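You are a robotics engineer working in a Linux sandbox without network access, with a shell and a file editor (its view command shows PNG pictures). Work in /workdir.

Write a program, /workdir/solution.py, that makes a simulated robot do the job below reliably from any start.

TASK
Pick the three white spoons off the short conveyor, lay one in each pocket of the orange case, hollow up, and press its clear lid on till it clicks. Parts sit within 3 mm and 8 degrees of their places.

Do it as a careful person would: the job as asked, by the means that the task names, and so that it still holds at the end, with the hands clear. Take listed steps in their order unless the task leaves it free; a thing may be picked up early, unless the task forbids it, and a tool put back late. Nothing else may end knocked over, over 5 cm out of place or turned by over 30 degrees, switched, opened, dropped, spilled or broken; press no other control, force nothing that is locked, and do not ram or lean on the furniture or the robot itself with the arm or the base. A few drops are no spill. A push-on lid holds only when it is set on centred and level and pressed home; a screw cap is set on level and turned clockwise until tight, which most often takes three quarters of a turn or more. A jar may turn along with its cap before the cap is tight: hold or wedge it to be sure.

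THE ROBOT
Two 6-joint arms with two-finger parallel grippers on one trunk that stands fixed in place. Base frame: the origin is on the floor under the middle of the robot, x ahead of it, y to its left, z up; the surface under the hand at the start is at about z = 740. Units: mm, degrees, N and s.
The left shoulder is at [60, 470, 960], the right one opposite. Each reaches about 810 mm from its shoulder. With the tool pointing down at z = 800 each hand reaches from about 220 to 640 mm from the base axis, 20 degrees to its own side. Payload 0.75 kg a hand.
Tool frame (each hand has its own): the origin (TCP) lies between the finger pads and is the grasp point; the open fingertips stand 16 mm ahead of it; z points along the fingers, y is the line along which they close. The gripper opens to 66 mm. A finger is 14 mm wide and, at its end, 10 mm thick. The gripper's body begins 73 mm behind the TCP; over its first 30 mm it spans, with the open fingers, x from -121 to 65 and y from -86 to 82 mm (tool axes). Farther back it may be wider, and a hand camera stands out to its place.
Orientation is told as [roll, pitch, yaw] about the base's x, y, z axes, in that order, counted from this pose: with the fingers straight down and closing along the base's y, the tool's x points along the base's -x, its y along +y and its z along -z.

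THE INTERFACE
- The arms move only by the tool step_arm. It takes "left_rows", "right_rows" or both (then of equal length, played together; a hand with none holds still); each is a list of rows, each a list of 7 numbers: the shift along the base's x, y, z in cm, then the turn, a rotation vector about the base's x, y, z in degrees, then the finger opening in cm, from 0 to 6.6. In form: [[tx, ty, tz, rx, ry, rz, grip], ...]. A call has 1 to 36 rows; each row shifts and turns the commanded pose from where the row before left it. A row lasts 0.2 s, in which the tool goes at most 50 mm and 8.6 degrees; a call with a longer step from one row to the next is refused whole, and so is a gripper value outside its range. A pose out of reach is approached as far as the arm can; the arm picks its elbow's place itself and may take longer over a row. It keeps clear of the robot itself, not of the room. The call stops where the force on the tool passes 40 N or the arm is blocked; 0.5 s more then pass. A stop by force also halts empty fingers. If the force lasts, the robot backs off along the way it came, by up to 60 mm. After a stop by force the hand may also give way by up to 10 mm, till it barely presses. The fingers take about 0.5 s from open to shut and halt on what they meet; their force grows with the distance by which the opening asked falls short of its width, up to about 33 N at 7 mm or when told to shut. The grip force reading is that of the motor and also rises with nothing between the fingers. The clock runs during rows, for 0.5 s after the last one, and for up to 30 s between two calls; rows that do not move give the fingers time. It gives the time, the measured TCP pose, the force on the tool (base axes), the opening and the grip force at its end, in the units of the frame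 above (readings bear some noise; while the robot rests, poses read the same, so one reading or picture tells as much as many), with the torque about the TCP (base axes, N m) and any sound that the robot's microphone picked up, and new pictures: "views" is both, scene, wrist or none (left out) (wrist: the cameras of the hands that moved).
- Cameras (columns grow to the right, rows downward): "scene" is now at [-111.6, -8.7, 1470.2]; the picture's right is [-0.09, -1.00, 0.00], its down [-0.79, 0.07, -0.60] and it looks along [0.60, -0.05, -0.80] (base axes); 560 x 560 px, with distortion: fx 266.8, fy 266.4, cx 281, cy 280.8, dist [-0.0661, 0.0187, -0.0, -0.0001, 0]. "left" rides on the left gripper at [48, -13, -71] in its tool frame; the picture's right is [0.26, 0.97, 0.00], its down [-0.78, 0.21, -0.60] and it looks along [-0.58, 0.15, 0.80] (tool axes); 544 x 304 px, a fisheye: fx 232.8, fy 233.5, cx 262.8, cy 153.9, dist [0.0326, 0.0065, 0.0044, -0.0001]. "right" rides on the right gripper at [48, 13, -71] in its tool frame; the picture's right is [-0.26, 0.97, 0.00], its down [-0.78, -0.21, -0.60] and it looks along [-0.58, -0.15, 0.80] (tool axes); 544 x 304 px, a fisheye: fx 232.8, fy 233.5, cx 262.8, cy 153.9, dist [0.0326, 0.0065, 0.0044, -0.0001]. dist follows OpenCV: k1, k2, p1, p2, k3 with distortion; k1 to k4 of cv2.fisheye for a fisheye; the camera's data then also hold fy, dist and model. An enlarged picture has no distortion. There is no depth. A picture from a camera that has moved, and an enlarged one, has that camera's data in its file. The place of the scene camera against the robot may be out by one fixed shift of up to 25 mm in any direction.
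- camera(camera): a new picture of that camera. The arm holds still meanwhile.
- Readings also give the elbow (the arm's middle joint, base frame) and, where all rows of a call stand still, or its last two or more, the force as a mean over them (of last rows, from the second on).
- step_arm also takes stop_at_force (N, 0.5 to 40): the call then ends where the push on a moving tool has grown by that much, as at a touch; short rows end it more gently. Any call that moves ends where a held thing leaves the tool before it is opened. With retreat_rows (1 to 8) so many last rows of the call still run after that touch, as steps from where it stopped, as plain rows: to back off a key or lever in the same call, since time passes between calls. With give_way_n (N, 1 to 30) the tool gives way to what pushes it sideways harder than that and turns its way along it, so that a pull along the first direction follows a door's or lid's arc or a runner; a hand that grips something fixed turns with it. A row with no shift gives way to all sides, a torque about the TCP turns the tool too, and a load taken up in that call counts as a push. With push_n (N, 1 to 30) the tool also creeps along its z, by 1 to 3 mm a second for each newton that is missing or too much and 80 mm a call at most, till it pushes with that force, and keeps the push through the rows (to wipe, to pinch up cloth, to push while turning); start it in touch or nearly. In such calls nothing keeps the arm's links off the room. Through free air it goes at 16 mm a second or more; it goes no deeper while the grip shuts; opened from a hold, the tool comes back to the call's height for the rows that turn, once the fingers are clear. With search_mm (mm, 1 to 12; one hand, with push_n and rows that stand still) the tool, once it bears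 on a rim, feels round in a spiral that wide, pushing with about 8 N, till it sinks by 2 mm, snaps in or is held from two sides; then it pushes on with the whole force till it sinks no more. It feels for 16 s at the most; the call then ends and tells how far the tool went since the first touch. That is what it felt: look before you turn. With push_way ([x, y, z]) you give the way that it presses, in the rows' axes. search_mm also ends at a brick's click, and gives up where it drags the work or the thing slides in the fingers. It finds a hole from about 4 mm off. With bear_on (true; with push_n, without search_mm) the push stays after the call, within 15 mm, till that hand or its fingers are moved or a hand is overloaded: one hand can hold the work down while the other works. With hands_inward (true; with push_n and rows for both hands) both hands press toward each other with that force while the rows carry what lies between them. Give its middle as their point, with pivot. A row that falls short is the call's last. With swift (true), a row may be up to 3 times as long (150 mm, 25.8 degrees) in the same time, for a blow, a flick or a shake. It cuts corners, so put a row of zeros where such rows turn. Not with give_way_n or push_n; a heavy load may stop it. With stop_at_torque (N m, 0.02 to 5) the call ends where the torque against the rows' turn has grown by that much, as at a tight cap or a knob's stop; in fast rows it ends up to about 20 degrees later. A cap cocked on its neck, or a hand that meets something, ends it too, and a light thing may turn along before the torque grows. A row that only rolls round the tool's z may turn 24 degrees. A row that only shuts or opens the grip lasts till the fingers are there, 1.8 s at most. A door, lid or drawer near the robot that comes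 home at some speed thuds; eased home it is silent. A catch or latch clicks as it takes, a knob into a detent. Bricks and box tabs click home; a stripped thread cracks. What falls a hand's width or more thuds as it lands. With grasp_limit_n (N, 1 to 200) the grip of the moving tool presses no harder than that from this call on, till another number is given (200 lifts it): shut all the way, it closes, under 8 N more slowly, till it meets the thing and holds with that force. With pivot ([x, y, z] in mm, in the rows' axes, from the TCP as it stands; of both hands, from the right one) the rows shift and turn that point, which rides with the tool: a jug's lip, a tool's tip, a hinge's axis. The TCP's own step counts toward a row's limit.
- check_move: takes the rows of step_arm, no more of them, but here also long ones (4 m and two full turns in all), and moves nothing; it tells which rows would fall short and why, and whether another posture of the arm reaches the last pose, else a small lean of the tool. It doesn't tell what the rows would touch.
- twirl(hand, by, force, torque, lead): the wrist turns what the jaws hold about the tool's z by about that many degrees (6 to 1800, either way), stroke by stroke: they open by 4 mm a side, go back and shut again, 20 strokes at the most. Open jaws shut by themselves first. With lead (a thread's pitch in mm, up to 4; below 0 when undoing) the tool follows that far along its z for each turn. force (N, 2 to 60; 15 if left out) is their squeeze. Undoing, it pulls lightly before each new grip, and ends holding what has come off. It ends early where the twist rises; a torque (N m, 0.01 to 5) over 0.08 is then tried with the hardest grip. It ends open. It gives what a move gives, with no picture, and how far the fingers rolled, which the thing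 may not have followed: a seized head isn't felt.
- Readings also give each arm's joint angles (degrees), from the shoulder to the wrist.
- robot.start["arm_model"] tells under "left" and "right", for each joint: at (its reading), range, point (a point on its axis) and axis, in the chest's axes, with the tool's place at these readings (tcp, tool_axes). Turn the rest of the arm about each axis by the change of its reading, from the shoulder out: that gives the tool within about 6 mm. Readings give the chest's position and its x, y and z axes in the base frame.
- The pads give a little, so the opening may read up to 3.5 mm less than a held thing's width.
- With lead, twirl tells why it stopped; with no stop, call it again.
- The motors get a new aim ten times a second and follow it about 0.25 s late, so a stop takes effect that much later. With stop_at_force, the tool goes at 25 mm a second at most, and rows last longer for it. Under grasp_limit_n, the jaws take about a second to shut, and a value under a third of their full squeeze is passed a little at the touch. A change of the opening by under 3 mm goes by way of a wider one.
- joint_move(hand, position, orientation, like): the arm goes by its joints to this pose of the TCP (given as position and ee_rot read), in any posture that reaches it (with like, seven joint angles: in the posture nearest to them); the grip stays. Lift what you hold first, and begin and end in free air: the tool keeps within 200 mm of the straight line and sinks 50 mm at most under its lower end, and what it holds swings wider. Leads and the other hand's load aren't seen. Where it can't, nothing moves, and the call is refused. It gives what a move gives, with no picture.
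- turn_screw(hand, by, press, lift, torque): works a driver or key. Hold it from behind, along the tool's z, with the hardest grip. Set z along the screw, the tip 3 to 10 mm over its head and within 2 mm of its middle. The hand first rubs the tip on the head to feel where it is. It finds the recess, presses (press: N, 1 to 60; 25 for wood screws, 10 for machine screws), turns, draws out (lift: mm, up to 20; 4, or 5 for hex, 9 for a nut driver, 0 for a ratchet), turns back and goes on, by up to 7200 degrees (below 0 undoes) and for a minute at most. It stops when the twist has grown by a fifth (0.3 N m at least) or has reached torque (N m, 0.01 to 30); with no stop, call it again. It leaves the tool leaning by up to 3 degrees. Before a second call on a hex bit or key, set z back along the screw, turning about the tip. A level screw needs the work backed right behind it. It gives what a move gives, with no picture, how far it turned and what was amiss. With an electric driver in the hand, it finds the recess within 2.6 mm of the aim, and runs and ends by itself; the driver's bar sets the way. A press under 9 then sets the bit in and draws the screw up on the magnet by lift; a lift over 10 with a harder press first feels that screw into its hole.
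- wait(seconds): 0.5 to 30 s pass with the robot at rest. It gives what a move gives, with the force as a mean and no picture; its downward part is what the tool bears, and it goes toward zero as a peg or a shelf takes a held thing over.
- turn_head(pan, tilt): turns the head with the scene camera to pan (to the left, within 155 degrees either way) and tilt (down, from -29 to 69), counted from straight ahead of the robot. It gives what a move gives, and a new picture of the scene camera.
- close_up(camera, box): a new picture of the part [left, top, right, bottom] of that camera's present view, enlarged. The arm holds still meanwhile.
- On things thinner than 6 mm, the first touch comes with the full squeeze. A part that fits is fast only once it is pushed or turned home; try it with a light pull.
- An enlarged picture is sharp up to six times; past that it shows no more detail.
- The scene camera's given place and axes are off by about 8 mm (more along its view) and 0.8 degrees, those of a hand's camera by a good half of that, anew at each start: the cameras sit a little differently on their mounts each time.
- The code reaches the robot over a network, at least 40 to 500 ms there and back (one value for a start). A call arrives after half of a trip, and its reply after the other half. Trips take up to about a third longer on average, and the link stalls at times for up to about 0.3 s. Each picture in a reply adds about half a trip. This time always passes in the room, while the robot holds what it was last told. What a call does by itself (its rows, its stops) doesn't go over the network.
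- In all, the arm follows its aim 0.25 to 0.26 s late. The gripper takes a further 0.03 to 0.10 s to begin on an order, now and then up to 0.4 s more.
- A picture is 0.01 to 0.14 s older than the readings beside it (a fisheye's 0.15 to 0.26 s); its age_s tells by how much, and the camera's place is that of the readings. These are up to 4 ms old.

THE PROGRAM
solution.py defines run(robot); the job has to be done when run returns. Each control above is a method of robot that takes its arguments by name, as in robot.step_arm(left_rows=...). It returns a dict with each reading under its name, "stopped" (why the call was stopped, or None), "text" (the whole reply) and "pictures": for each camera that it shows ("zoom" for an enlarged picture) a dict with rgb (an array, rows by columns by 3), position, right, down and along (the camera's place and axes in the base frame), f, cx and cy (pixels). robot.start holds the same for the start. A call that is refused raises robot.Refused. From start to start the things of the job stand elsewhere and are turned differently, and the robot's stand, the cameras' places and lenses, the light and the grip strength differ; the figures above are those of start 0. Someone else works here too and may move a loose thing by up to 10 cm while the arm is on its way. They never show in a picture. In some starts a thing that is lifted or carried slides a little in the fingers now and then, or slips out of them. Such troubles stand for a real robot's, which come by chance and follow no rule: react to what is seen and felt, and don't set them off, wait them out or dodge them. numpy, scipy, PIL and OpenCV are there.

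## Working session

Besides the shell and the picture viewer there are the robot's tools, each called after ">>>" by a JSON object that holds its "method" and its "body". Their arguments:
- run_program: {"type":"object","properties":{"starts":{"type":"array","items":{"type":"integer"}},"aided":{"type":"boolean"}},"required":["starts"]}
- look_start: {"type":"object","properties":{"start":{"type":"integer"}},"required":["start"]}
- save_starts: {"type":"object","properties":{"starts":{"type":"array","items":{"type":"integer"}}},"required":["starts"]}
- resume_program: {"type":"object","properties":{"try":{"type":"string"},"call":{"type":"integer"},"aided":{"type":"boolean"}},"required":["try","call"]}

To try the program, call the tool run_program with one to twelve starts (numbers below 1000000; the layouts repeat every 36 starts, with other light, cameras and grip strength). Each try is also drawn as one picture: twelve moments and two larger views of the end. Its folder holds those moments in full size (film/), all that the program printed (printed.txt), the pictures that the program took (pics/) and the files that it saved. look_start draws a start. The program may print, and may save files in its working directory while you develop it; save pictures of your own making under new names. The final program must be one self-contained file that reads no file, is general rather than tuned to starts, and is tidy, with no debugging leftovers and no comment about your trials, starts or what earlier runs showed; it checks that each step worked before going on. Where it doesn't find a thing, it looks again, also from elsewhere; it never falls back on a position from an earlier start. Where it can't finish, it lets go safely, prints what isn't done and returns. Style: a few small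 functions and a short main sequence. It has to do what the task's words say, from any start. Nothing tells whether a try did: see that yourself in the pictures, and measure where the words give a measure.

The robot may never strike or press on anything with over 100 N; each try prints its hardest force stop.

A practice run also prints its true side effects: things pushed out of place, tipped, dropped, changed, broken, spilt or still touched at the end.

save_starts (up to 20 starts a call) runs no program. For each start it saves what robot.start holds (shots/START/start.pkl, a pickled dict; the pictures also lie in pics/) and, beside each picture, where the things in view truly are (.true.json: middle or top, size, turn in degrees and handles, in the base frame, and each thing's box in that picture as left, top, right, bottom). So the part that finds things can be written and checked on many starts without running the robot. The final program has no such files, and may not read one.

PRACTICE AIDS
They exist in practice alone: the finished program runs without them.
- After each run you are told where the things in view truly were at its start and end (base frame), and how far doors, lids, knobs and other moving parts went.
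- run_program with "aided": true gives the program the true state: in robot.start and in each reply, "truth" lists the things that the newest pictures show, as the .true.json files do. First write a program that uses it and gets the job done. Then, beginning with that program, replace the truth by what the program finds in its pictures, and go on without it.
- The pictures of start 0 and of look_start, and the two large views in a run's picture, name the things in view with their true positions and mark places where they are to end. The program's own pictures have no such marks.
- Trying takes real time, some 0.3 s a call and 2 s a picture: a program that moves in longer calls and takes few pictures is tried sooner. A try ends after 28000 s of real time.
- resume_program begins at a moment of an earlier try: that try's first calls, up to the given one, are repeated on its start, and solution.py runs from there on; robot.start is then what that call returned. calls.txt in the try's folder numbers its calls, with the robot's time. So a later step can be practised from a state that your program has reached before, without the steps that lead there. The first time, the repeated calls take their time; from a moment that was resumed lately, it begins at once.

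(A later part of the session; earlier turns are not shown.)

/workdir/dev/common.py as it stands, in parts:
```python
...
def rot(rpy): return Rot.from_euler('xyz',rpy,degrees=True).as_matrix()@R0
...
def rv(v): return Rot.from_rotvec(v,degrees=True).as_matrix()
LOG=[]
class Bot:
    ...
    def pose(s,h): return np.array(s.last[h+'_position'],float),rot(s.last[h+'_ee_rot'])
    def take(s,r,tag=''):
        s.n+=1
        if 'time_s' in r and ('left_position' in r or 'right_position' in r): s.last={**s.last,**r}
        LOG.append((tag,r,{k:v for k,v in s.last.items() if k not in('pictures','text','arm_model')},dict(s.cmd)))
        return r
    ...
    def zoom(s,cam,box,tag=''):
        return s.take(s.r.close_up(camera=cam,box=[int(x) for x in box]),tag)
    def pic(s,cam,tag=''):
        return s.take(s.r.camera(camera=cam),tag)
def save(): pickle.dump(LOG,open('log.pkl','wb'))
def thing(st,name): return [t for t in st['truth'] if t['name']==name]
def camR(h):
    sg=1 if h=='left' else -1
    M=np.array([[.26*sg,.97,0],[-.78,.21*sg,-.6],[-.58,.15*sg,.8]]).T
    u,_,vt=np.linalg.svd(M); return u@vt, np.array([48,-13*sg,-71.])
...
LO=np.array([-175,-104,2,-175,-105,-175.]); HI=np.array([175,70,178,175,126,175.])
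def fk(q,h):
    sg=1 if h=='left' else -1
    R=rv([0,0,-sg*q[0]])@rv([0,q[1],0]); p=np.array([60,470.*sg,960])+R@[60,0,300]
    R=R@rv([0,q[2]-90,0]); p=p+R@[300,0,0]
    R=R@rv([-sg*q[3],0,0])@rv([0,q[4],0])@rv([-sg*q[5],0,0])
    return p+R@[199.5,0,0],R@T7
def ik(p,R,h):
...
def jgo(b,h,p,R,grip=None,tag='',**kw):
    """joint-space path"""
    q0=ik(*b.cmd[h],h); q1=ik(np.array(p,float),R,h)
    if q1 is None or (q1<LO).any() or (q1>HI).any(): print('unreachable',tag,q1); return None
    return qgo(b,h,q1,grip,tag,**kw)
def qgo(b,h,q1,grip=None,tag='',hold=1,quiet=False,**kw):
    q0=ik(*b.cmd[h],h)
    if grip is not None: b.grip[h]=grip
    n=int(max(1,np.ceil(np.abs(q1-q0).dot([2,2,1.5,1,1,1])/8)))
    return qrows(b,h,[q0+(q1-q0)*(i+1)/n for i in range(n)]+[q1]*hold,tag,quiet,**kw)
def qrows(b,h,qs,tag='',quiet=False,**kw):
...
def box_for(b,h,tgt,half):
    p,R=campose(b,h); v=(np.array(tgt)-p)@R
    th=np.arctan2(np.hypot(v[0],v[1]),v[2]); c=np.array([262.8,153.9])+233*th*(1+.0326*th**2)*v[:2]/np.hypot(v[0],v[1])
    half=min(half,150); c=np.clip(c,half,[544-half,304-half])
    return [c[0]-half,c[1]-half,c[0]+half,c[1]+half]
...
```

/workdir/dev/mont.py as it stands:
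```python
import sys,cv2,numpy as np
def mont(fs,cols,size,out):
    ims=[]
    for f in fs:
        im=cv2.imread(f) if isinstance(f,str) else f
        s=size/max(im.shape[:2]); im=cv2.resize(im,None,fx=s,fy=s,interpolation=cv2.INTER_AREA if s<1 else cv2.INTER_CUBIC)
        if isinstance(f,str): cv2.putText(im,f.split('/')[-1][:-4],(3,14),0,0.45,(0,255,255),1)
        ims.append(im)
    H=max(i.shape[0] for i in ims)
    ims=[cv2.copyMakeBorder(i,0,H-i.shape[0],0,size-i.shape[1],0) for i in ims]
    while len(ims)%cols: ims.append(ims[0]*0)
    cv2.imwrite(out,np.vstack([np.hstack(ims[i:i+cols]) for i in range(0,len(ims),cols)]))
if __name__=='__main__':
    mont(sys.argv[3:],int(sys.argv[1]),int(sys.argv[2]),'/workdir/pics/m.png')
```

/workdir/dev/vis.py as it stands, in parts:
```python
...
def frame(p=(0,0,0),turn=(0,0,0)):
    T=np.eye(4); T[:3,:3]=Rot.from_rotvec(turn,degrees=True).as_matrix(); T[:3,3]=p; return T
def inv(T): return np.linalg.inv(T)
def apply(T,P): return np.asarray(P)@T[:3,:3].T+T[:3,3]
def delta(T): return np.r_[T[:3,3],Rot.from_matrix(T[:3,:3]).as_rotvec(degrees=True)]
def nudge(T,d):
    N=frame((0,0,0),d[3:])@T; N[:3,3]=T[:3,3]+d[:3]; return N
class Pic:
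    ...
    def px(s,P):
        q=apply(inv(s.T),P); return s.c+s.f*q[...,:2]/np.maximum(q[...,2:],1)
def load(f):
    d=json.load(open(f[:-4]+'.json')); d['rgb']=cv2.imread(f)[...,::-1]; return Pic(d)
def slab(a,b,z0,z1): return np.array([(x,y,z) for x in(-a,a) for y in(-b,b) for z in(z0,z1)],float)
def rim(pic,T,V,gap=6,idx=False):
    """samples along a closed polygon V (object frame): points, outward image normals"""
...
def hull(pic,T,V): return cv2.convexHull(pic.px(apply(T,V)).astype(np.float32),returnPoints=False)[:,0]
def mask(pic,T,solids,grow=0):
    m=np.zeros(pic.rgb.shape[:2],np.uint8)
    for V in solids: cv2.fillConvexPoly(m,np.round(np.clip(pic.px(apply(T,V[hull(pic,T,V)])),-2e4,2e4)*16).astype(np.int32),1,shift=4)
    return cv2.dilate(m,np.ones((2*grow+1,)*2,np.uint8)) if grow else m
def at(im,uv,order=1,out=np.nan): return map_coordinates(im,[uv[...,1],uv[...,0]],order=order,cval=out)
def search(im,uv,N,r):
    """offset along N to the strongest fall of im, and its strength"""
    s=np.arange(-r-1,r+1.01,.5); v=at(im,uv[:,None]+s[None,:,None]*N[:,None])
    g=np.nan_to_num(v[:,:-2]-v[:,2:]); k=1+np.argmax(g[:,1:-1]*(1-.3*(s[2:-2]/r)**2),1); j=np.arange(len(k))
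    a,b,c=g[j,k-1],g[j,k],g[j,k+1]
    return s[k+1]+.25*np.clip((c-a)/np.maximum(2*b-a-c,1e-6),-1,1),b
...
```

View /workdir/pics/m1.png

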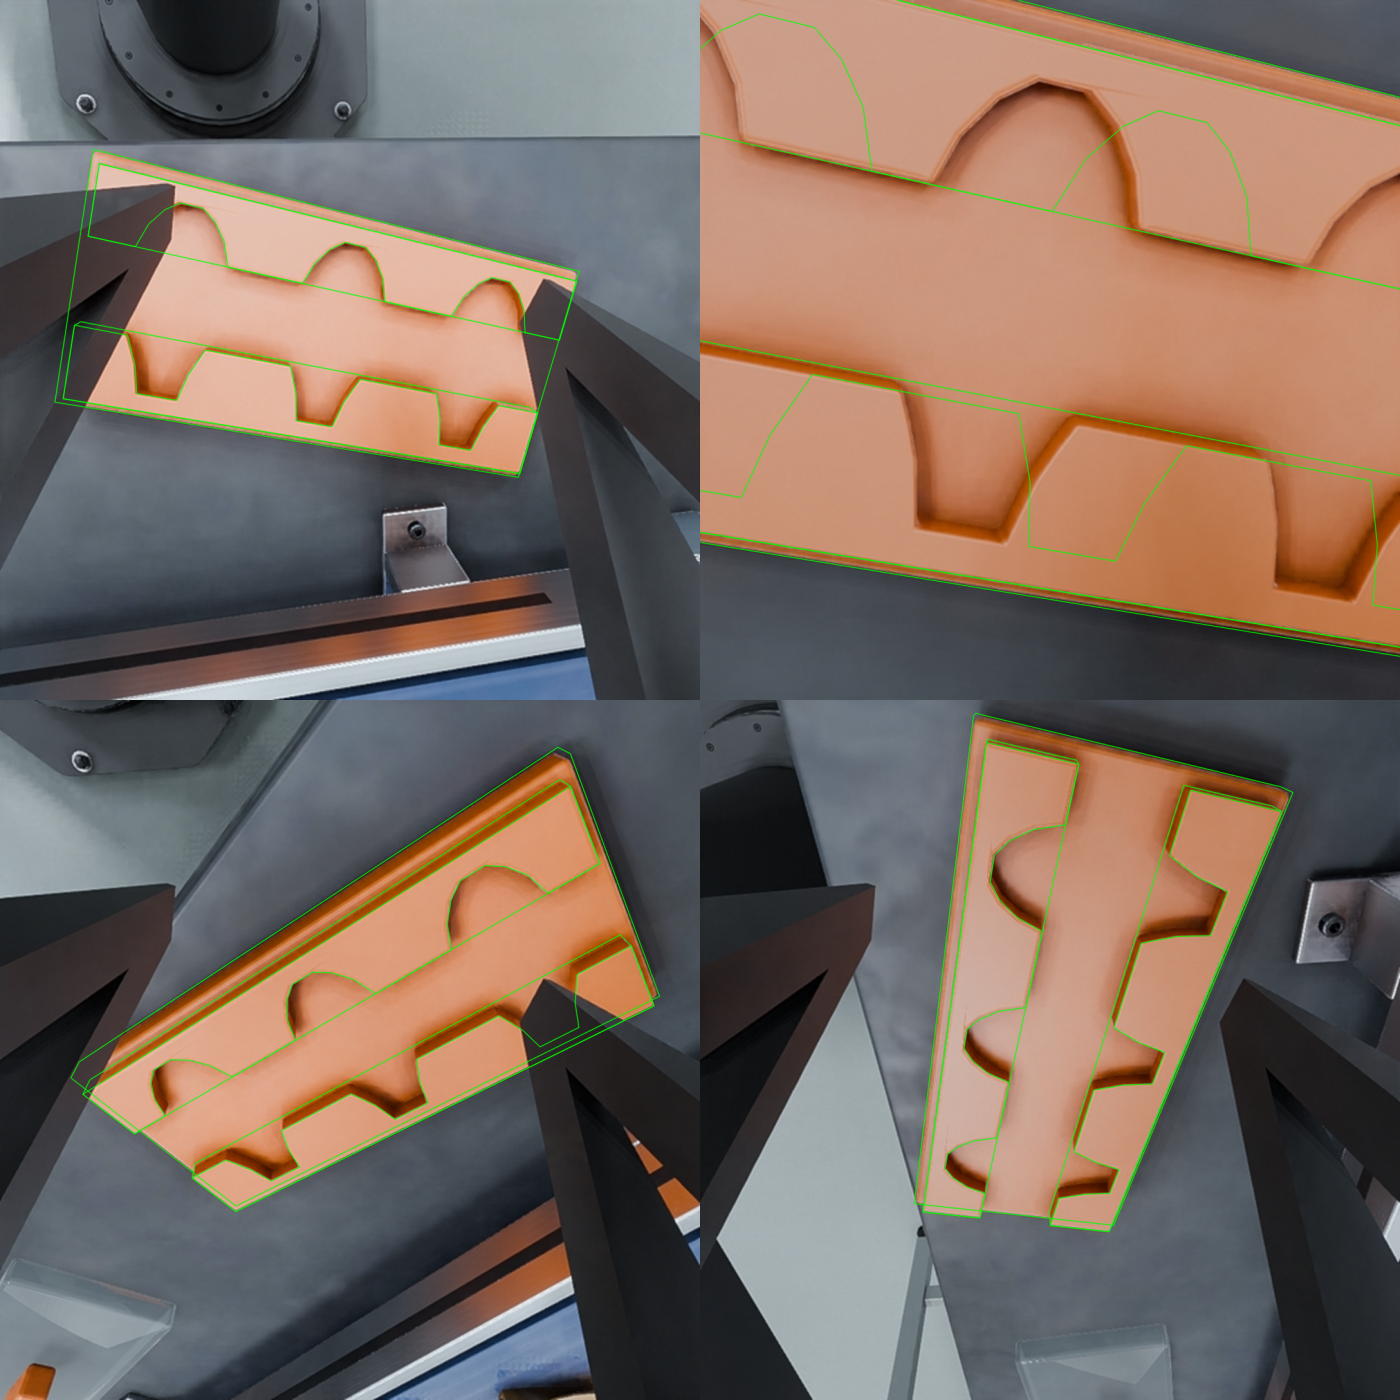

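```bash
cd /workdir; cat > dev/e3.py <<'EOF'
HAND=np.array([(0,35,16),(0,-35,16),(68,25,-60),(68,-25,-60),(30,86,-73),(30,-86,-73),(-30,86,-73),(-30,-86,-73),(-121,45,-90),(-121,-45,-90)],float)
def low(q,h):
    p,R=fk(q,h); P=HAND@R.T+p; return P[:,2].min(),P[:,0].min(),P[:,0].max()
def run(robot):
    b=Bot(robot); st=robot.start; rng=np.random.default_rng(5)
    c=np.array(thing(st,'spoon case')[0]['centre']); LOG.append(('truth',st['truth'],None,None))
    for h,sg in(('left',1),('right',-1)):
        jgo(b,h,[380,330*sg,1050],rot([0,-45,-30*sg]),tag='wall')
        b.zoom(h,[263-150,4,263+150,304],'fing')
    b.zoom('scene',[140,140,420,420],'scene')
    for h,sg in(('left',1),('right',-1)):
        Rc,pc=camR(h); n=0
        while n<22:
            p=np.array([rng.uniform(280,560),c[1]+rng.uniform(-280,200),rng.uniform(850,950)])
            R=rv([*rng.uniform(-30,30,2),0])@rot([0,0,rng.uniform(-180,180)])
            q=ik(p,R,h)
            if q is None or (q<LO+5).any() or (q>HI-4).any() or q[4]<20 or abs(q[3])>70: continue
            v=(c-p-R@pc)@(R@Rc); d=np.linalg.norm(v)
            if not(v[2]/d>.93 and v[1]/d<-.05 and d<330) or (c-p-R@pc)[2]/d>-.55: continue
            if p[0]+(R@pc)[0]>c[0]+60+0.6*(p[2]+(R@pc)[2]-830): continue
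            q0=ik(*b.cmd[h],h); L=np.array([low(q0+(q-q0)*t,h) for t in np.linspace(0,1,12)])
            if L[:,0].min()<850 or L[:,1].min()<200 or L[:,2].max()>660: continue
            n+=1
            qgo(b,h,q,tag='v',hold=2); b.zoom(h,box_for(b,h,c,min(130,233*125/d)),'case')
        jgo(b,h,[380,330*sg,1050],rot([0,-45,-30*sg]),tag='wall')
    save()
EOF
sed -i 's/dot(\[2,2,1.5,1,1,1\])\/8/dot([2,2,1.5,1,1,1])\/8.4/' dev/common.py; cat dev/common.py dev/e3.py > solution.py
```

```text
(no output)
```

>>> {"method": "run_program", "body": {"starts": [1,19,15], "aided": true}}

```text
start 1: the program ran to its end; ended at 383 s after 111 calls; force stops 0; side effects: none; picture: runs/007_start1/film.png
truly, at the start (base frame, mm): spoon case middle [325.0, 54.0, 750.0], turned 75.0 degrees; long spoon middle [504.0, 137.0, 814.0], turned -62.0 degrees; long spoon middle [481.0, -85.0, 814.0], turned 162.0 degrees; long spoon middle [519.0, -179.0, 814.0], turned 132.0 degrees; case lid middle [341.0, -258.0, 757.0], turned 95.0 degrees; long scorched spoon middle [500.0, -300.0, 814.0], turned -160.0 degrees; long scorched spoon middle [505.0, -5.0, 814.0], turned 38.0 degrees
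truly, at the end (base frame, mm): spoon case middle [325.0, 54.0, 750.0], turned 75.0 degrees; long spoon middle [504.0, 137.0, 814.0], turned -62.0 degrees; long spoon middle [481.0, -85.0, 814.0], turned 162.0 degrees; long spoon middle [519.0, -179.0, 814.0], turned 132.0 degrees; case lid middle [341.0, -258.0, 757.0], turned 95.0 degrees; long scorched spoon middle [500.0, -300.0, 814.0], turned -160.0 degrees; door lever middle [672.0, 562.0, 1021.0], turned to -0.0 degrees (shut 0.0, open 40.0); long scorched spoon middle [505.0, -5.0, 814.0], turned 38.0 degrees
truly, parts that move: door lever turns from 0 (shut) to 40 (open) degrees: -0 at the start, -0 to -0 on the way, -0 at the end
, -0.4] w 66.1 
74 v r t 260.1 q [ 53.7  19.8  87.3  -4.9  52.7 -77.5] lag [-0.41  0.5  -0.68  1.47  2.48 -1.  ] err [-3.1 -4.1 -3.4] F [-4.9, -7.3, -1.2] w 66.1 
77 v r t 271.5 q [ 57.8  61.2  21.1  23.2 100.4  28.4] lag [-0.39 -1.73  4.33 -0.28 -1.95 -0.54] err [ 2.4 -4.4 -4.8] F [-8.2, -13.7, -1.0] w 66.1 
79 v r t 277.9 q [62.4 40.2 62.2 15.1 65.3 66.6] lag [-0.16  1.16  0.58 -0.86 -0.48  0.26] err [  2.7  -4.2 -15.4] F [6.2, 11.6, -1.1] w 66.1 
81 v r t 282.9 q [ 52.   35.4  67.7  19.6  78.4 -14.1] lag [-0.02  1.23  0.37  0.69 -0.25 -0.11] err [ -2.6  -0.1 -12. ] F [7.2, 10.4, -0.9] w 66.1 
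83 v r t 287.0 q [61.  30.5 81.3 -4.9 59.1 -5.2] lag [-0.64  0.99  0.21  1.05  0.05 -1.04] err [  0.8  -3.9 -10.2] F [5.6, 7.9, -1.7] w 66.1 
85 v r t 292.4 q [ 47.4  35.2  65.4  27.8  84.1 -43.7] lag [-0.08  0.51 -0.08  0.69  0.89  0.26] err [-2.9 -0.9 -2.6] F [-4.2, -3.8, 0.1] w 66.1 
87 v r t 299.4 q [67.9 51.1 45.6 -9.1 95.1 24.7] lag [-0.47 -0.81  2.07  0.56 -1.16 -0.5 ] err [ 1.  -4.1 -2.9] F [-2.1, -7.5, 0.1] w 66.1 
89 v r t 307.1 q [  51.1   46.7   45.7    4.9   78.7 -161.5] lag [ 0.52  3.62 -3.91 -0.71  3.91  0.91] err [ -4.2  -0.3 -16.9] F [4.3, 5.3, -1.8] w 66.1 
92 v r t 316.8 q [ 50.3  21.9 101.   32.7  52.  -50.1] lag [-0.29  1.01 -0.1   0.96  0.9  -1.15] err [-2.5 -1.4 -6.2] F [2.7, 4.8, -1.8] w 66.1 
94 v r t 321.8 q [ 53.8  32.6  69.8  -5.   72.5 -41.5] lag [-0.87  0.2   0.12  1.37  0.95 -1.31] err [ 0.2 -5.5 -3.1] F [-6.7, -8.8, -0.7] w 66.1 
96 v r t 329.6 q [ 61.   44.6  46.2   7.2  71.6 127.4] lag [ 0.15  1.08 -1.43 -1.9   2.04  1.03] err [ 2.6 -4.3 -5.4] F [-7.8, -13.6, -2.2] w 66.1 
99 v r t 340.2 q [  59.9   59.3   22.3   -5.6   97.8 -151.8] lag None err [ -6.4   2.3 -13.7] F [1.5, 3.1, -2.9] w 66.1 
101 v r t 347.6 q [ 49.7  40.6  55.7  19.   83.9 -61.5] lag [ 0.89  0.76  0.87 -0.42 -0.97 24.58] err [ -6.3   3.2 -12.2] F [8.8, 10.6, 0.4] w 66.1 
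103 v r t 353.8 q [ 54.4  51.3  38.5  21.  101.5  47.3] lag [ 0.6   2.96 -5.59 -1.08  4.31 25.79] err [-1.   0.2 -0.8] F [-8.4, -14.7, -4.0] w 66.1 
105 v r t 360.4 q [ 67.2  44.6  44.6  -1.3  75.2 153.7] lag [-0.54  4.21 -5.51  1.44  5.29 21.32] err [  0.1  -2.  -15.5] F [4.8, 11.9, 0.6] w 66.1 
107 v r t 364.8 q [ 49.6  63.9  20.8  39.4  91.3 147. ] lag [  5.25  -0.11  -3.26 -10.85   2.09  27.39] err [-23.6   8.8  -2.8] F [-1.9, -1.6, 1.6] w 66.1 
111 wall r t 383.3 q [ 19.3 -27.2 129.3  13.5  34.1 -18.8] lag [-3.94 -3.77  4.78 22.51  0.58 -0.64] err [-21.3  11.5   3. ] F [4.7, 2.9, 2.1] w 66.1

start 19: the program ran to its end; ended at 411 s after 115 calls; force stops 0; side effects: none; picture: runs/007_start19/film.png
truly, at the start (base frame, mm): spoon case middle [332.0, 89.0, 750.0], turned -78.0 degrees; long spoon middle [512.0, 189.0, 814.0], turned -93.0 degrees; long spoon middle [486.0, 1.0, 814.0], turned 140.0 degrees; long spoon middle [491.0, -96.0, 814.0], turned -69.0 degrees; case lid middle [327.0, -130.0, 757.0], turned 90.0 degrees; long scorched spoon middle [500.0, -200.0, 814.0], turned -160.0 degrees; long scorched spoon middle [505.0, 95.0, 814.0], turned 38.0 degrees
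truly, at the end (base frame, mm): spoon case middle [332.0, 89.0, 750.0], turned -78.0 degrees; long spoon middle [512.0, 189.0, 814.0], turned -93.0 degrees; long spoon middle [486.0, 1.0, 814.0], turned 140.0 degrees; long spoon middle [491.0, -96.0, 814.0], turned -69.0 degrees; case lid middle [327.0, -130.0, 757.0], turned 90.0 degrees; long scorched spoon middle [500.0, -200.0, 814.0], turned -160.0 degrees; long scorched spoon middle [505.0, 95.0, 814.0], turned 38.0 degrees; door lever middle [672.0, 661.0, 1021.0], turned to -0.0 degrees (shut 0.0, open 40.0)
truly, parts that move: door lever turns from 0 (shut) to 40 (open) degrees: -0 at the start, -0 to -0 on the way, -0 at the end
 45.  -94.9] lag [ 0.02  2.25 -2.44  0.61  3.71 -0.67] err [ -3.6  -0.1 -11.7] F [6.4, 8.2, -2.0] w 66.2 
82 v r t 300.6 q [ 55.5  45.9  52.1  16.   69.6 127.9] lag [ 0.09  0.46 -0.87 -1.83  1.25  0.81] err [ 2.8 -3.8 -2.1] F [-2.2, -5.1, 0.3] w 66.2 
84 v r t 307.6 q [56.  23.7 81.2 10.5 72.3  0.1] lag [-0.21  1.33 -0.96  1.01  0.89 -0.35] err [-0.8  2.  -5.6] F [5.9, 8.5, -0.3] w 66.2 
86 v r t 313.6 q [ 55.6  51.7  38.7  10.3  82.9 -51.5] lag [-0.13  2.42 -4.33  1.23  3.89  0.33] err [-3.4  0.6 -1.5] F [-9.4, -12.9, -2.3] w 66.2 
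88 v r t 319.6 q [ 56.2  25.2  78.6  -5.7  56.1 -74.9] lag [-0.58  2.49 -3.14  1.47  3.94 -0.93] err [ 1.6 -0.8 -8.8] F [6.5, 8.8, -0.2] w 66.2 
91 v r t 328.9 q [64.1 48.7 46.5 14.  71.9 70.3] lag [-0.09 -0.34  0.95 -0.94 -0.3   0.3 ] err [ 2.7 -3.8 -2.6] F [-5.3, -11.6, -1.1] w 66.2 
93 v r t 334.1 q [ 54.3  42.1  55.7  19.4  82.7 -10.1] lag [-0.09  1.63 -0.71  0.84  0.73  0.32] err [ -2.1   0.4 -10.7] F [7.8, 12.6, -1.1] w 66.2 
95 v r t 341.1 q [ 56.4  51.9  39.4  22.2  68.8 144.1] lag [ 0.08  1.49 -2.84 -2.07  2.57  1.58] err [ 3.1 -3.1 -3.7] F [-3.0, -4.5, -0.4] w 66.2 
97 v r t 349.4 q [62.9 36.5 70.7 -5.  63.9 -3.6] lag [-0.77  1.13 -0.29  1.55  0.54 -0.84] err [ 1.2 -3.3 -9.7] F [5.7, 9.7, -1.7] w 66.2 
99 v r t 354.8 q [ 49.9  41.7  53.7  27.8  87.5 -39.1] lag [ 0.    0.51 -0.55  0.76  1.31  0.86] err [-3.6 -0.5 -0.4] F [-7.8, -9.2, -2.1] w 66.2 
101 v r t 360.4 q [  53.2   62.5   15.2    4.5   93.3 -158.2] lag [-1.38  1.03 -0.85  7.93  6.59 40.17] err [-22.8 -10.1  -4.6] F [2.8, 1.6, -2.7] w 66.2 
104 v r t 371.8 q [ 53.1  26.3  93.6  31.4  53.3 -45.5] lag [  2.77  -7.26  12.68   3.16 -13.39  38.62] err [-23.  -11.3   1.1] F [5.1, 5.4, -1.8] w 66.2 
106 v r t 377.1 q [ 56.1  39.2  58.1  -5.1  77.7 -39.7] lag [  1.29 -11.09  18.94   0.07 -15.02  41.74] err [-25.2 -13.    5.1] F [-3.6, -7.2, -2.1] w 66.2 
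108 v r t 381.3 q [ 52.   49.1  39.9  18.8  90.  -57. ] lag [  0.96 -13.88  25.32   3.21 -17.91  36.57] err [-28.   -9.9   4.4] F [-6.7, -7.3, -1.7] w 66.2 
110 v r t 388.4 q [  63.5   36.    64.9  -16.    65.3 -132.8] lag [-1.57 -1.82  2.49 10.15  2.57 34.88] err [-23.4 -11.   -4.7] F [6.2, 10.9, 0.0] w 66.2 
112 v r t 395.7 q [ 55.3  57.4  22.5  -1.2  98.5 -77. ] lag [ -0.11 -17.15  31.72   5.83 -19.92  38.58] err [-28.6  -8.2   5.1] F [-2.7, -3.8, 0.9] w 66.2 
115 wall r t 411.1 q [ 19.3 -27.2 129.3  13.5  34.1 -18.8] lag [  6.21  -8.44   6.35 -17.38  -5.02  58.94] err [-24.6  -6.   10.7] F [4.3, 2.1, 1.6] w 66.2

start 15: the program ran to its end; ended at 384 s after 114 calls; force stops 0; side effects: none; picture: runs/007_start15/film.png
truly, at the start (base frame, mm): spoon case middle [335.0, 67.0, 750.0], turned -89.0 degrees; long spoon middle [482.0, 186.0, 814.0], turned -4.0 degrees; long spoon middle [487.0, -23.0, 814.0], turned 164.0 degrees; long spoon middle [508.0, -115.0, 814.0], turned 94.0 degrees; case lid middle [334.0, -166.0, 757.0], turned 90.0 degrees; long scorched spoon middle [500.0, -200.0, 814.0], turned -160.0 degrees; long scorched spoon middle [505.0, 95.0, 814.0], turned 38.0 degrees
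truly, at the end (base frame, mm): spoon case middle [335.0, 67.0, 750.0], turned -89.0 degrees; long spoon middle [482.0, 186.0, 814.0], turned -4.0 degrees; long spoon middle [487.0, -23.0, 814.0], turned 164.0 degrees; long spoon middle [508.0, -115.0, 814.0], turned 94.0 degrees; case lid middle [334.0, -166.0, 757.0], turned 90.0 degrees; long scorched spoon middle [500.0, -200.0, 814.0], turned -160.0 degrees; long scorched spoon middle [505.0, 95.0, 814.0], turned 38.0 degrees; door lever middle [672.0, 661.0, 1021.0], turned to -0.0 degrees (shut 0.0, open 40.0)
truly, parts that move: door lever turns from 0 (shut) to 40 (open) degrees: -0 at the start, -0 to -0 on the way, -0 at the end
2] w 65.8 
79 v r t 271.5 q [ 49.9  28.3  85.7   7.6  43.  -97.5] lag [-0.47  2.04 -2.13  0.5   3.79  0.07] err [ -0.6  -3.8 -11.1] F [6.8, 6.5, -1.7] w 65.8 
82 v r t 281.0 q [ 54.2  41.2  60.7  16.7  66.2 125.3] lag [ 0.19  0.21 -0.33 -2.08  1.    1.33] err [ 1.8 -4.6 -2.6] F [-5.7, -8.4, -0.5] w 65.8 
84 v r t 287.6 q [54.5 20.3 86.6 10.7 70.7 -1.9] lag [-0.25  1.28 -0.66  1.09  0.68 -0.4 ] err [-1.   1.6 -6.2] F [5.6, 7.2, -0.6] w 65.8 
86 v r t 292.8 q [ 54.3  45.6  50.3  10.6  77.8 -53.8] lag [-0.3   1.29 -1.85  1.19  2.47 -0.02] err [-2.5 -1.2 -2.7] F [-7.7, -10.4, -1.1] w 65.8 
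88 v r t 297.9 q [ 54.7  21.7  84.2  -5.2  53.9 -76.5] lag [-0.67  2.27 -2.57  1.75  3.46 -1.5 ] err [ 1.2 -1.1 -9.1] F [4.6, 6.9, -1.0] w 65.8 
90 v r t 305.8 q [63.1 43.1 57.  14.7 67.4 67.9] lag [-0.1  -0.99  2.11 -0.78 -1.31  0.06] err [ 1.9 -4.9 -2.1] F [-3.4, -10.6, 0.1] w 65.8 
92 v r t 310.4 q [ 52.9  37.7  63.6  19.5  79.8 -12.6] lag [-0.35  1.54 -0.32  1.08  0.63 -0.12] err [ -1.2  -1.  -11.1] F [5.9, 8.0, -1.3] w 65.8 
94 v r t 316.7 q [ 55.1  45.8  50.9  23.5  64.3 140.6] lag [ 0.23  0.81 -1.58 -2.34  1.91  1.73] err [ 1.7 -3.3 -3.5] F [-7.1, -9.9, -1.6] w 65.8 
96 v r t 324.1 q [61.7 32.7 77.6 -5.  60.8 -4.6] lag [-0.78  1.16 -0.13  1.68  0.66 -1.29] err [  0.1  -4.2 -10.6] F [3.3, 2.8, -2.4] w 65.8 
98 v r t 329.0 q [ 48.3  37.4  61.4  27.8  85.2 -42. ] lag [-0.28  0.66 -0.77  0.97  1.57  0.29] err [-1.8 -1.1 -0. ] F [-7.5, -7.9, -0.7] w 65.8 
100 v r t 335.8 q [68.4 55.6 37.  -9.1 99.3 24.5] lag [-0.55 -0.28  0.44  0.81 -0.21 -0.65] err [ 2.  -1.6  0.1] F [-4.9, -12.3, -0.3] w 65.8 
102 v r t 343.3 q [  51.9   50.4   38.7    4.7   81.9 -160.4] lag [ 0.5   5.13 -7.05 -0.99  5.7   0.77] err [ -2.5  -0.1 -16.5] F [11.9, 14.3, 0.6] w 65.8 
105 v r t 352.6 q [ 51.4  23.5  98.4  32.2  52.4 -48.4] lag [-0.38  1.4  -0.87  0.9   1.82 -0.79] err [-2.  -0.6 -5.8] F [5.1, 5.3, -3.5] w 65.8 
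107 v r t 357.4 q [ 54.7  34.9  65.8  -5.   74.3 -40.8] lag [-0.9   0.77 -1.5   1.76  2.33 -1.25] err [ 0.7 -3.4 -0.1] F [-6.7, -9.3, -1.9] w 65.8 
109 v r t 364.9 q [ 61.6  48.7  38.5   6.9  75.1 128.6] lag [ 0.29  0.88 -1.47 -1.6   1.74  0.6 ] err [ 1.  -2.5 -2.7] F [-6.4, -11.7, -1.1] w 65.8 
111 v r t 372.5 q [ 50.6  43.4  50.6  18.9  85.8 -59.9] lag [-0.25  3.02 -3.31  1.03  2.98  0.81] err [ -0.9   0.8 -10.5] F [7.8, 10.3, -0.5] w 65.8 
114 wall r t 384.1 q [ 19.3 -27.2 129.3  13.5  34.1 -18.8] lag [-0.61  0.57 -1.18  2.62  1.63 -2.84] err [0.7 2.9 3. ] F [5.2, 0.2, 2.4] w 65.8
```

```bash
cd /workdir/dev; cat >> vis.py <<'EOF'

def ring(half):
    return [(-x,y) for x,y in half]+half[::-1]
def blocks(half,y):
    V=[(-92,y),(-92,half[0][1])]+[(x+k,v) for k in(-60,0,60) for x,v in ring(half)]+[(92,half[0][1]),(92,y)]
    return np.c_[V,np.full(len(V),21.)]
def orange(p):
    a=p.rgb.astype(np.float32); return cv2.GaussianBlur(np.clip((a[...,0]-a[...,2])/(a[...,0]+40)*255,10,70),(0,0),1)
CASE=dict(solids=[slab(96.3,46.3,2.5,13)]+[slab(92,w,13,21)+[0,y,0] for y,w in((29.6,12.4),(-28.25,13.75))],
  faces=[blocks([(16.2,17.2),(13.05,26),(8.6,32),(3.9,35.5)],42),blocks([(13.9,-14.5),(9.55,-25),(7.25,-35.4)],-42)],
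  outer=orange,inner=lambda p:cv2.GaussianBlur(p.rgb[...,2].astype(np.float32),(0,0),1))
def samples(pic,T,M,hide=None):
    m=mask(pic,T,M['solids']); out=[]
    for kind,polys in(('outer',[V[hull(pic,T,V)] for V in M['solids']]),('inner',M.get('faces',[]))):
        if not polys: continue
        P,N=map(np.concatenate,zip(*[rim(pic,T,V) for V in polys])); uv=pic.px(apply(T,P))
        ok=at(m,uv+2*N,0,2)==(kind=='inner')
        if hide is not None: ok&=at(hide,uv,0,1)==0
        out.append((kind,P[ok],N[ok]))
    return out
def fit(pic,M,T0,sig,hide=None,radii=(12,8,5,3,3),T=None,ims=None):
    ims=ims or {k:M[k](pic) for k in('outer','inner') if k in M}
    T=T0 if T is None else T
    for r in radii:
        S=samples(pic,T,M,hide); P=np.concatenate([s[1] for s in S]); N=np.concatenate([s[2] for s in S])
        if len(P)<20: return T,0,0
        o,st=np.concatenate([search(ims[k],pic.px(apply(T,p)),n,r) for k,p,n in S],1)
        q=pic.px(apply(T,P))+o[:,None]*N; w0=np.clip((st-1.5)/4,0,1)
        for it in range(4):
            uv=pic.px(apply(T,P)); e=((q-uv)*N).sum(1)
            J=np.stack([((pic.px(apply(nudge(T,d*.01),P))-uv)*N).sum(1)*100 for d in np.eye(6)],1)
            w=w0/(1+(e/(r/(2+it)))**2)**2
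            pr=np.r_[T0[:3,3]-T[:3,3],delta(T0@inv(T))[3:]]; Wp=np.diag(4/np.square(sig))
            T=nudge(T,np.linalg.solve(J.T@(w[:,None]*J)+Wp,J.T@(w*e)+Wp@pr))
    good=w0*(np.abs(e)<1.2)
    return T,good.mean(),good.sum()
def dark(p): return cv2.dilate(cv2.morphologyEx((p.rgb.max(2)<60).astype(np.uint8),cv2.MORPH_OPEN,np.ones((9,9))),np.ones((7,7)))
EOF
cat > calib_data.py <<'EOF'
import sys,pickle
from vis import *
from common import rot,ik
from mont import mont
for run in sys.argv[1:]:
    L=pickle.load(open(f'/workdir/runs/{run}/log.pkl','rb')); c=[t for t in L[0][1] if t['name']=='spoon case'][0]
    T=frame((*c['centre'][:2],740),(0,0,c['yaw'])); D=[]; out=[]; last_d={}
    for tag,r,last,cmd in L[1:]:
        if tag!='case': continue
        p=Pic(r['pictures']['zoom']); h=min(('left','right'),key=lambda h:np.linalg.norm(p.T[:3,3]-last[h+'_position']))
        ims={k:CASE[k](p) for k in('outer','inner')}; hide=dark(p); th=((ims['outer']>40)*2.-1)*(1-hide)
        U=nudge(T,np.r_[0,0,0,last_d.get(h,np.zeros(3))])
        G=[(th[mask(p,V,CASE['solids'])>0].sum(),i,V) for i,V in enumerate(nudge(U,[dx,dy,0,0,0,0]) for dx in range(-30,31,6) for dy in range(-30,31,6))]
        best=max((fit(p,CASE,U,(20,20,8,3,3,3),hide,(20,12,8,5,3,3),V,ims) for _,_,V in sorted(G,key=lambda g:-g[0])[:4]),key=lambda f:f[2])
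        V,sc,n=best; d=np.r_[V[:3,3]-T[:3,3],delta(V@inv(T))[3:]]
        if sc>.5: last_d[h]=d[3:]
        H=np.eye(4); H[:3,:3]=rot(last[h+'_ee_rot']); H[:3,3]=last[h+'_position']
        D.append(dict(h=h,H=H,cam=p.T,V=V,T=T,sc=sc,n=n,q=np.delete(last[h+'_joint angles'],2),qc=ik(*cmd[h],h),F=last[h+'_ft_force']))
        print(h[0],round(sc,2),int(n),d.round(1),D[-1]['q'])
    pickle.dump(D,open(f'/workdir/runs/{run}/D.pkl','wb'))
EOF
export OMP_NUM_THREADS=1 OPENBLAS_NUM_THREADS=1; time python3 calib_data.py 007_start1 > /tmp/a.txt & python3 calib_data.py 007_start19 007_start15 > /tmp/b.txt; wait; cat /tmp/a.txt; cut -c1-10 /tmp/b.txt | tr '\n' ';'
```

```text
l 0.77 271 [ -8.3 -11.1   9.8  -3.    3.8   1.8] [  40.4   28.2   80.5    8.6   66.8 -124.2]
l 0.86 310 [-15.5  -8.5   7.4  -2.5   4.1   0.6] [ 46.8  34.3  64.7  27.2  82.4 142.2]
l 0.88 365 [-9.2 -4.   8.1 -2.7  4.6  1.2] [46.3 47.8 54.1 21.1 90.8 80. ]
l 0.92 415 [-16.1  -3.    2.1  -2.    4.5   0.8] [ 53.7  37.3  61.6  20.3  80.7 123.9]
l 0.77 312 [ -1.1 -14.7  15.   -3.8   3.3   1.9] [ 32.2  23.   91.1  32.2  74.9 -23.4]
l 0.87 308 [-11.5  -3.9   2.1  -2.3   4.1   1.9] [ 51.1  24.3  83.4   0.8  78.6 -29.3]
l 0.86 231 [ -7.8 -10.9  11.9  -3.2   4.    1.1] [ 40.5  38.7  68.9  36.5  75.2 153.6]
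l 0.79 287 [-10.2  -0.6   3.5  -2.2   4.3   1.3] [52.4 47.2 55.2  8.9 98.6 25.4]
l 0.88 296 [ -2.1 -10.1   7.1  -3.3   3.7   2.5] [ 41.   13.7 105.9  24.8  66.6 -53.3]
l 0.88 406 [-16.4  -5.2   2.2  -2.5   4.6   1.1] [ 52.5  28.6  71.3   9.   92.6 -14.5]
l 0.78 284 [ 0.6 -9.5  8.7 -2.8  3.7  2.5] [  39.2   19.9  101.9   23.3   47.1 -106.9]
l 0.81 304 [-14.    9.7  -7.2  -0.2   5.2   1.4] [ 69.2  53.6  40.  -26.1  87.9 155.5]
l 0.78 299 [-0.3 -3.5  2.7 -2.1  3.7  2.9] [  43.6   -1.7  121.5    0.4   30.2 -106.3]
l 0.9 270 [-16.5   3.9  -3.6  -0.9   4.8   2.1] [  61.7   37.8   63.7  -22.9   93.8 -130.5]
l 0.84 307 [-13.   -5.3   5.   -2.5   4.    1.5] [48.3 28.9 76.4 14.7 90.9 36.5]
l 0.84 279 [-8.4 -9.7  8.  -2.9  4.2  1.8] [ 42.4  31.4  76.4   4.8  69.9 -92.1]
l 0.81 399 [-8.1 -7.6  5.9 -2.5  3.5  2. ] [43.8 13.9 99.4 27.8 54.3 86.6]
l 0.74 254 [ 1.7 -2.7  2.8 -2.1  3.6  3.1] [ 45.5  12.1 112.5   7.4  38.5 -66.8]
l 0.9 358 [-14.7   0.6  -0.5  -1.5   4.6   1.5] [56.2 31.2 71.6  5.1 73.6 78.7]
l 0.79 248 [ -6.6 -11.2  12.2  -3.4   3.5   1.9] [38.  24.6 86.8 25.2 88.8 20.3]
l 0.83 319 [-2.3 -8.2  9.4 -3.1  3.2  2.2] [39.3 24.4 93.7 32.2 61.  51.5]
l 0.8 241 [ 2.1 -9.3  9.1 -3.1  3.7  2.6] [ 36.9  20.2 101.1  16.3  54.1 -60.2]
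r 0.87 335 [ -3.3 -19.   -8.3  -3.6   1.4  -1.5] [49.6 15.5 97.2 24.8 63.2  1. ]
r 0.85 305 [  4.7 -15.5  -1.   -2.5   0.2  -2.8] [  51.8   42.6   56.    13.1   78.  -149.2]
r 0.96 316 [  6.7 -10.4   3.6  -1.   -0.7  -3.1] [  65.8   44.9   58.4  -18.5   66.6 -110.2]
r 0.95 316 [  6.8 -20.4  -5.1  -3.9  -0.1  -2.5] [ 43.2  47.7  44.1  21.1 104.2 -98.6]
r 0.84 366 [  3.5 -12.7   3.7  -2.    0.6  -3.5] [  64.1   60.1   15.5   -4.4   91.5 -159.7]
r 0.89 371 [  3.6 -19.4  -6.   -3.7   0.3  -2.2] [53.5 19.5 89.3 11.3 70.  -3.6]
r 0.97 351 [  3.4 -13.4  -4.2  -1.6   0.9  -2.8] [ 53.3  20.3  86.5  -3.4  55.2 -78.6]
r 0.93 396 [  2.4 -16.8   3.8  -4.2   0.2  -2.1] [57.4 59.8 25.  23.  98.7 27.8]
r 0.84 391 [  0.2 -14.6   1.7  -3.5   0.6  -2. ] [62.2 41.5 62.6 14.3 64.9 66.8]
r 0.93 397 [  0.7 -18.1  -2.8  -4.    0.9  -1.9] [ 52.   36.8  67.8  20.2  78.3 -14.2]
r 0.85 297 [  3.7 -12.8  -1.9  -3.    0.1  -2.7] [60.3 31.6 81.4 -3.8 59.2 -6.3]
r 0.9 357 [ -1.1 -22.1  -4.4  -4.    1.3  -1.6] [ 47.3  35.8  65.1  28.4  85.1 -43.4]
r 0.9 336 [  9.1 -12.2   4.7  -3.3  -2.5  -3.2] [67.4 50.4 47.5 -8.5 94.1 24.2]
r 0.89 300 [  6.3 -10.1   1.   -2.5   0.   -3.1] [  51.6   50.4   41.8    4.2   82.6 -160.6]
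r 0.81 240 [ -5.7 -15.9  -6.3  -3.4   1.7  -1. ] [ 50.   23.  100.8  33.6  52.9 -51.2]
r 0.95 324 [  5.7 -12.2  -3.1  -2.6   0.3  -3. ] [ 53.   32.9  69.6  -3.7  73.6 -42.8]
r 0.89 365 [  1.1 -12.9   3.2  -2.7   1.   -2.8] [ 61.1  45.7  44.8   5.4  73.6 128.4]
r 0.85 350 [  7.  -13.4   3.1  -2.3  -1.   -3.6] [  60.    65.2   13.3   -4.2  103.  -127.7]
r 0.95 357 [  0.3 -18.5  -1.8  -3.7   0.4  -2.3] [ 50.6  41.4  56.5  18.5  83.  -36.9]
r 0.86 344 [  7.1 -17.2   0.   -4.7   0.5  -2.3] [ 55.   54.4  32.7  20.  105.9  73. ]
r 0.94 425 [  3.7 -15.3   3.3  -2.3   1.   -3.2] [ 66.7  48.9  38.8   0.2  80.6 175. ]
r 0.75 231 [  2.1 -16.1   0.6  -3.7   1.8  -2.2] [ 54.8  64.6  16.   28.5  94.1 174.7]
l 0.79 258;l 0.85 396;l 0.82 323;l 0.76 371;l 0.75 363;l 0.72 337;l 0.81 384;l 0.81 370;l 0.87 311;l 0.81 237;l 0.84 398;l 0.77 308;l 0.84 324;l 0.72 354;l 0.81 377;l 0.82 281;l 0.69 280;l 0.75 325;l 0.56 227;l 0.76 217;l 0.75 391;l 0.8 293 ;r 0.85 339;r 0.86 304;r 0.95 403;r 0.86 376;r 0.71 282;r 0.78 281;r 0.87 340;r 0.96 373;r 0.96 408;r 0.84 364;r 0.89 378;r 0.86 381;r 0.9 355 ;r 0.9 414 ;r 0.83 275;r 0.94 355;r 0.82 294;r 0.92 293;r 0.77 229;r 0.88 370;r 0.91 345;r 0.92 378;l 0.78 230;l 0.93 393;l 0.82 389;l 0.81 331;l 0.75 235;l 0.85 359;l 0.87 379;l 0.91 377;l 0.89 307;l 0.79 205;l 0.8 252 ;l 0.81 285;l 0.83 403;l 0.78 294;l 0.74 269;l 0.86 337;l 0.87 314;l 0.81 249;l 0.87 430;l 0.88 311;l 0.85 363;l 0.79 223;r 0.87 381;r 0.93 283;r 0.98 425;r 0.94 328;r 0.95 213;r 0.89 427;r 0.88 288;r 0.89 351;r 0.92 409;r 0.85 333;r 0.84 372;r 0.87 400;r 0.93 412;r 0.89 393;r 0.85 317;r 0.95 391;r 0.73 258;r 0.79 260;r 0.91 283;r 0.86 347;r 0.86 413;r 0.85 374;
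real	0m12.973s
user	0m12.524s
sys	0m0.183s
```

```bash
cd /workdir/dev; cat > calib_model.py <<'EOF'
import pickle,sys
from vis import *
from common import fk,ik
from scipy.optimize import least_squares
def FK(q,h):
    p,R=fk(q,h); T=np.eye(4); T[:3,:3]=R; T[:3,3]=p; return T
def grav(q,h):
    def U(q):
        T=FK(q,h); w=T[:3,3]-199.5*T[:3,2]
        return np.array([(np.cos(np.radians(q[1]+11.3))*306),w[2],apply(T,[-15,0,-110])[2]])@[1,.5,.9]
    return np.array([(U(q+d*.1)-U(q))*10 for d in np.eye(6)])/10
for run in sys.argv[1:]:
  D0=pickle.load(open(f'/workdir/runs/{run}/D.pkl','rb'))
  for h in('left','right'):
    D=[d for d in D0 if d['h']==h and d['sc']>.7]
    for d in D: d['g']=grav(d['q'],h)
    for name,sg in(('off+mount',[5]*6+[5,5,5,.5,.5,.5]+[1e-4]*6+[1e-4]*6),('+grav',[5]*6+[5,5,5,.5,.5,.5]+[5]*6+[1e-4]*6),('+grav+scale',[5]*6+[5,5,5,.5,.5,.5]+[5]*6+[3]*6)):
        def res(x):
            out=[]
            for d in D:
                q=d['q']; dq=x[:6]+x[12:18]*d['g']+x[18:24]*np.sin(np.radians(q))
                Ht=FK(q+dq,h)@inv(FK(q,h))@d['H']
                V=Ht@frame(x[6:9],x[9:12])@inv(d['H'])@d['V']
                T=nudge(d['T'],[x[24],x[25],0,0,0,x[26]])
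                out.append(np.r_[V[:3,3]-T[:3,3],delta(V@inv(T))[3:]]/[1,1,1,.3,.3,.3])
            return np.r_[np.ravel(out),x[:24]/sg,x[24:]/.5]
        s=least_squares(res,np.zeros(27),loss='soft_l1'); e=s.fun[:6*len(D)].reshape(-1,6)*[1,1,1,.3,.3,.3]
        print(run,h,name,'rms',e.std(0).round(2),'off',s.x[:6].round(1),'mount',s.x[6:12].round(1),'g',s.x[12:18].round(1) if 'g' in name else '','s',s.x[18:24].round(1) if 'sc' in name else '')
EOF
OMP_NUM_THREADS=1 python3 calib_model.py 007_start1 007_start19 007_start15
```

```text
007_start1 left off+mount rms [0.26 0.28 0.48 0.1  0.21 0.08] off [ 2.1  0.3 -0.  -4.9 -1.4  0.7] mount [ 0.5 -1.4 -4.   0.   0.2 -0. ] g  s 
007_start1 left +grav rms [0.26 0.23 0.47 0.09 0.21 0.08] off [ 2.1 -0.  -0.  -4.9 -1.4  0.7] mount [ 0.4 -1.5 -3.4  0.   0.2 -0. ] g [-0.  -0.1 -0.1 -1.5 -0.5 -0.8] s 
007_start1 left +grav+scale rms [0.24 0.23 0.47 0.09 0.21 0.08] off [ 2.  -0.7  0.4 -4.9 -1.3  0.7] mount [ 0.4 -1.5 -3.   0.   0.2 -0. ] g [ 0.  -0.7  0.5 -1.2 -0.8 -0.9] s [ 0.2 -0.7 -0.1 -0.  -0.  -0. ]
007_start1 right off+mount rms [0.34 0.57 0.45 0.18 0.41 0.09] off [ 0.2  0.1 -0.4  1.8 -1.9 -3.6] mount [-0.8 -3.2  4.7 -0.4 -0.2 -0. ] g  s 
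007_start1 right +grav rms [0.38 0.65 0.36 0.16 0.4  0.1 ] off [ 0.1 -1.3  0.2  1.9 -2.  -3.7] mount [-1.2 -3.4  6.9 -0.4 -0.2 -0. ] g [ 0.  -0.4 -0.2 -3.8  0.7 -2.1] s 
007_start1 right +grav+scale rms [0.35 0.69 0.34 0.17 0.4  0.11] off [-0.5 -1.2  0.6  1.9 -2.2 -3.7] mount [-1.5 -3.5  8.2 -0.5 -0.2 -0. ] g [ 0.   0.1 -0.4 -4.9 -0.  -1.8] s [ 0.6  0.6 -0.1  0.1  0.2  0. ]
007_start19 left off+mount rms [0.35 0.5  0.49 0.33 0.47 0.2 ] off [-0.1  0.1 -0.3 -1.1  1.5  1.9] mount [-5.   3.4  5.3 -0.1  0.1 -0. ] g  s 
007_start19 left +grav rms [0.34 0.52 0.48 0.31 0.47 0.21] off [-0.1  0.  -0.8 -1.   1.5  1.9] mount [-5.1  3.3  6.  -0.1  0.1 -0. ] g [ 0.   0.  -0.7 -1.  -1.6 -1.2] s 
007_start19 left +grav+scale rms [0.31 0.42 0.44 0.31 0.46 0.2 ] off [ 0.1 -1.1  0.3 -1.   1.   1.9] mount [-5.   3.3  5.2 -0.1  0.1 -0. ] g [ 0.  -1.3  0.4 -0.8 -2.6 -1.2] s [-0.4 -1.7 -0.4 -0.1  0.5  0. ]
007_start19 right off+mount rms [0.45 0.4  0.48 0.26 0.4  0.09] off [-1.3  0.   0.1  1.3  2.6 -4.3] mount [  6.5  -2.8 -14.4   0.2  -0.3  -0. ] g  s 
007_start19 right +grav rms [0.44 0.35 0.49 0.27 0.39 0.08] off [-1.3  0.3  0.   1.3  2.7 -4.4] mount [  6.7  -2.8 -15.5   0.2  -0.3  -0. ] g [-0.   0.1  0.1  1.5  2.2 -1.3] s 
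007_start19 right +grav+scale rms [0.44 0.39 0.34 0.27 0.39 0.09] off [-1.  -0.8  0.8  1.3  2.4 -4.4] mount [  6.8  -2.8 -16.    0.2  -0.3  -0. ] g [-0.  -1.   1.6  1.2  1.5 -1.1] s [-0.3 -1.1  0.2  0.   0.3  0. ]
007_start15 left off+mount rms [0.37 0.42 0.52 0.24 0.43 0.13] off [ 0.8 -0.2  0.  -0.6 -0.8 -1.3] mount [ 1.4 -3.3 -3.   0.2  0.3  0. ] g  s 
007_start15 left +grav rms [0.34 0.38 0.59 0.23 0.42 0.12] off [ 0.7 -0.3  0.  -0.6 -0.7 -1.3] mount [ 1.2 -3.4 -1.7  0.2  0.3  0. ] g [-0.  -0.  -0.  -3.  -1.2 -0.9] s 
007_start15 left +grav+scale rms [0.32 0.38 0.56 0.23 0.42 0.12] off [ 0.7 -1.4  0.5 -0.6 -0.5 -1.3] mount [ 1.2 -3.4 -1.6  0.2  0.3  0. ] g [ 0.  -1.1  0.7 -3.1 -0.5 -0.7] s [-0.  -1.3 -0.   0.  -0.2  0. ]
007_start15 right off+mount rms [0.21 0.32 0.47 0.11 0.23 0.05] off [-0.4 -0.   0.3  1.2 -0.3  0.6] mount [ 0.4 -0.5  0.3 -0.   0.1  0. ] g  s 
007_start15 right +grav rms [0.17 0.28 0.42 0.11 0.24 0.05] off [-0.4 -0.2  0.4  1.2 -0.4  0.6] mount [ 0.4 -0.5 -0.1 -0.1  0.2  0. ] g [ 0.  -0.1  0.2  1.3 -0.4 -0.8] s 
007_start15 right +grav+scale rms [0.16 0.26 0.4  0.11 0.24 0.05] off [-0.3 -0.9  0.7  1.2 -0.2  0.6] mount [ 0.5 -0.5 -0.2 -0.   0.2  0. ] g [ 0.  -0.8  0.6  2.5 -0.  -1.1] s [-0.1 -0.8  0.  -0.2 -0.1  0. ]
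```

```bash
cd /workdir; cat > dev/e4.py <<'EOF'
def run(robot):
    b=Bot(robot); h='left'
    def show(tag):
        pm,Rm=b.pose(h); pc,Rc=b.cmd[h]; r=b.last
        print(f'{tag:10s}','dq',(ik(pm,Rm,h)-q0).round(2),'dp',(pm-p0).round(1),'F',r[h+'_ft_force'],r[h+'_wrist_torque'])
    for p0,R in(([380,100,900],rot([0,0,0])),([520,20,900],rot([0,-25,0])@rv([0,0,170]))):
        p0=np.array(p0,float); q0=ik(p0,R,h); print('q0',q0.round(1))
        qgo(b,h,q0,quiet=True); show('arrive')
        b.take(robot.wait(seconds=3)); show('wait3')
        for j,a in enumerate((1.5,3,3,4,4,4)):
            e=np.eye(6)[j]
            for s in(1,-1):
                qrows(b,h,[q0+s*a*e]*3+[q0+s*a*e*.5,q0,q0],quiet=True); show(f'j{j} from {s}')
        for amp in(1,2):
          for s in(1,-1):
            A=np.array([.7,1,1,1.5,1.5,1.5])*amp*s
            qrows(b,h,[q0+A*k*(-1)**i for i,k in enumerate(np.linspace(1,.2,8)) for _ in range(2)]+[q0],quiet=True); show(f'dither{amp*s}')
    save()
EOF
cat dev/common.py dev/e4.py > solution.py
```

```text
(no output)
```

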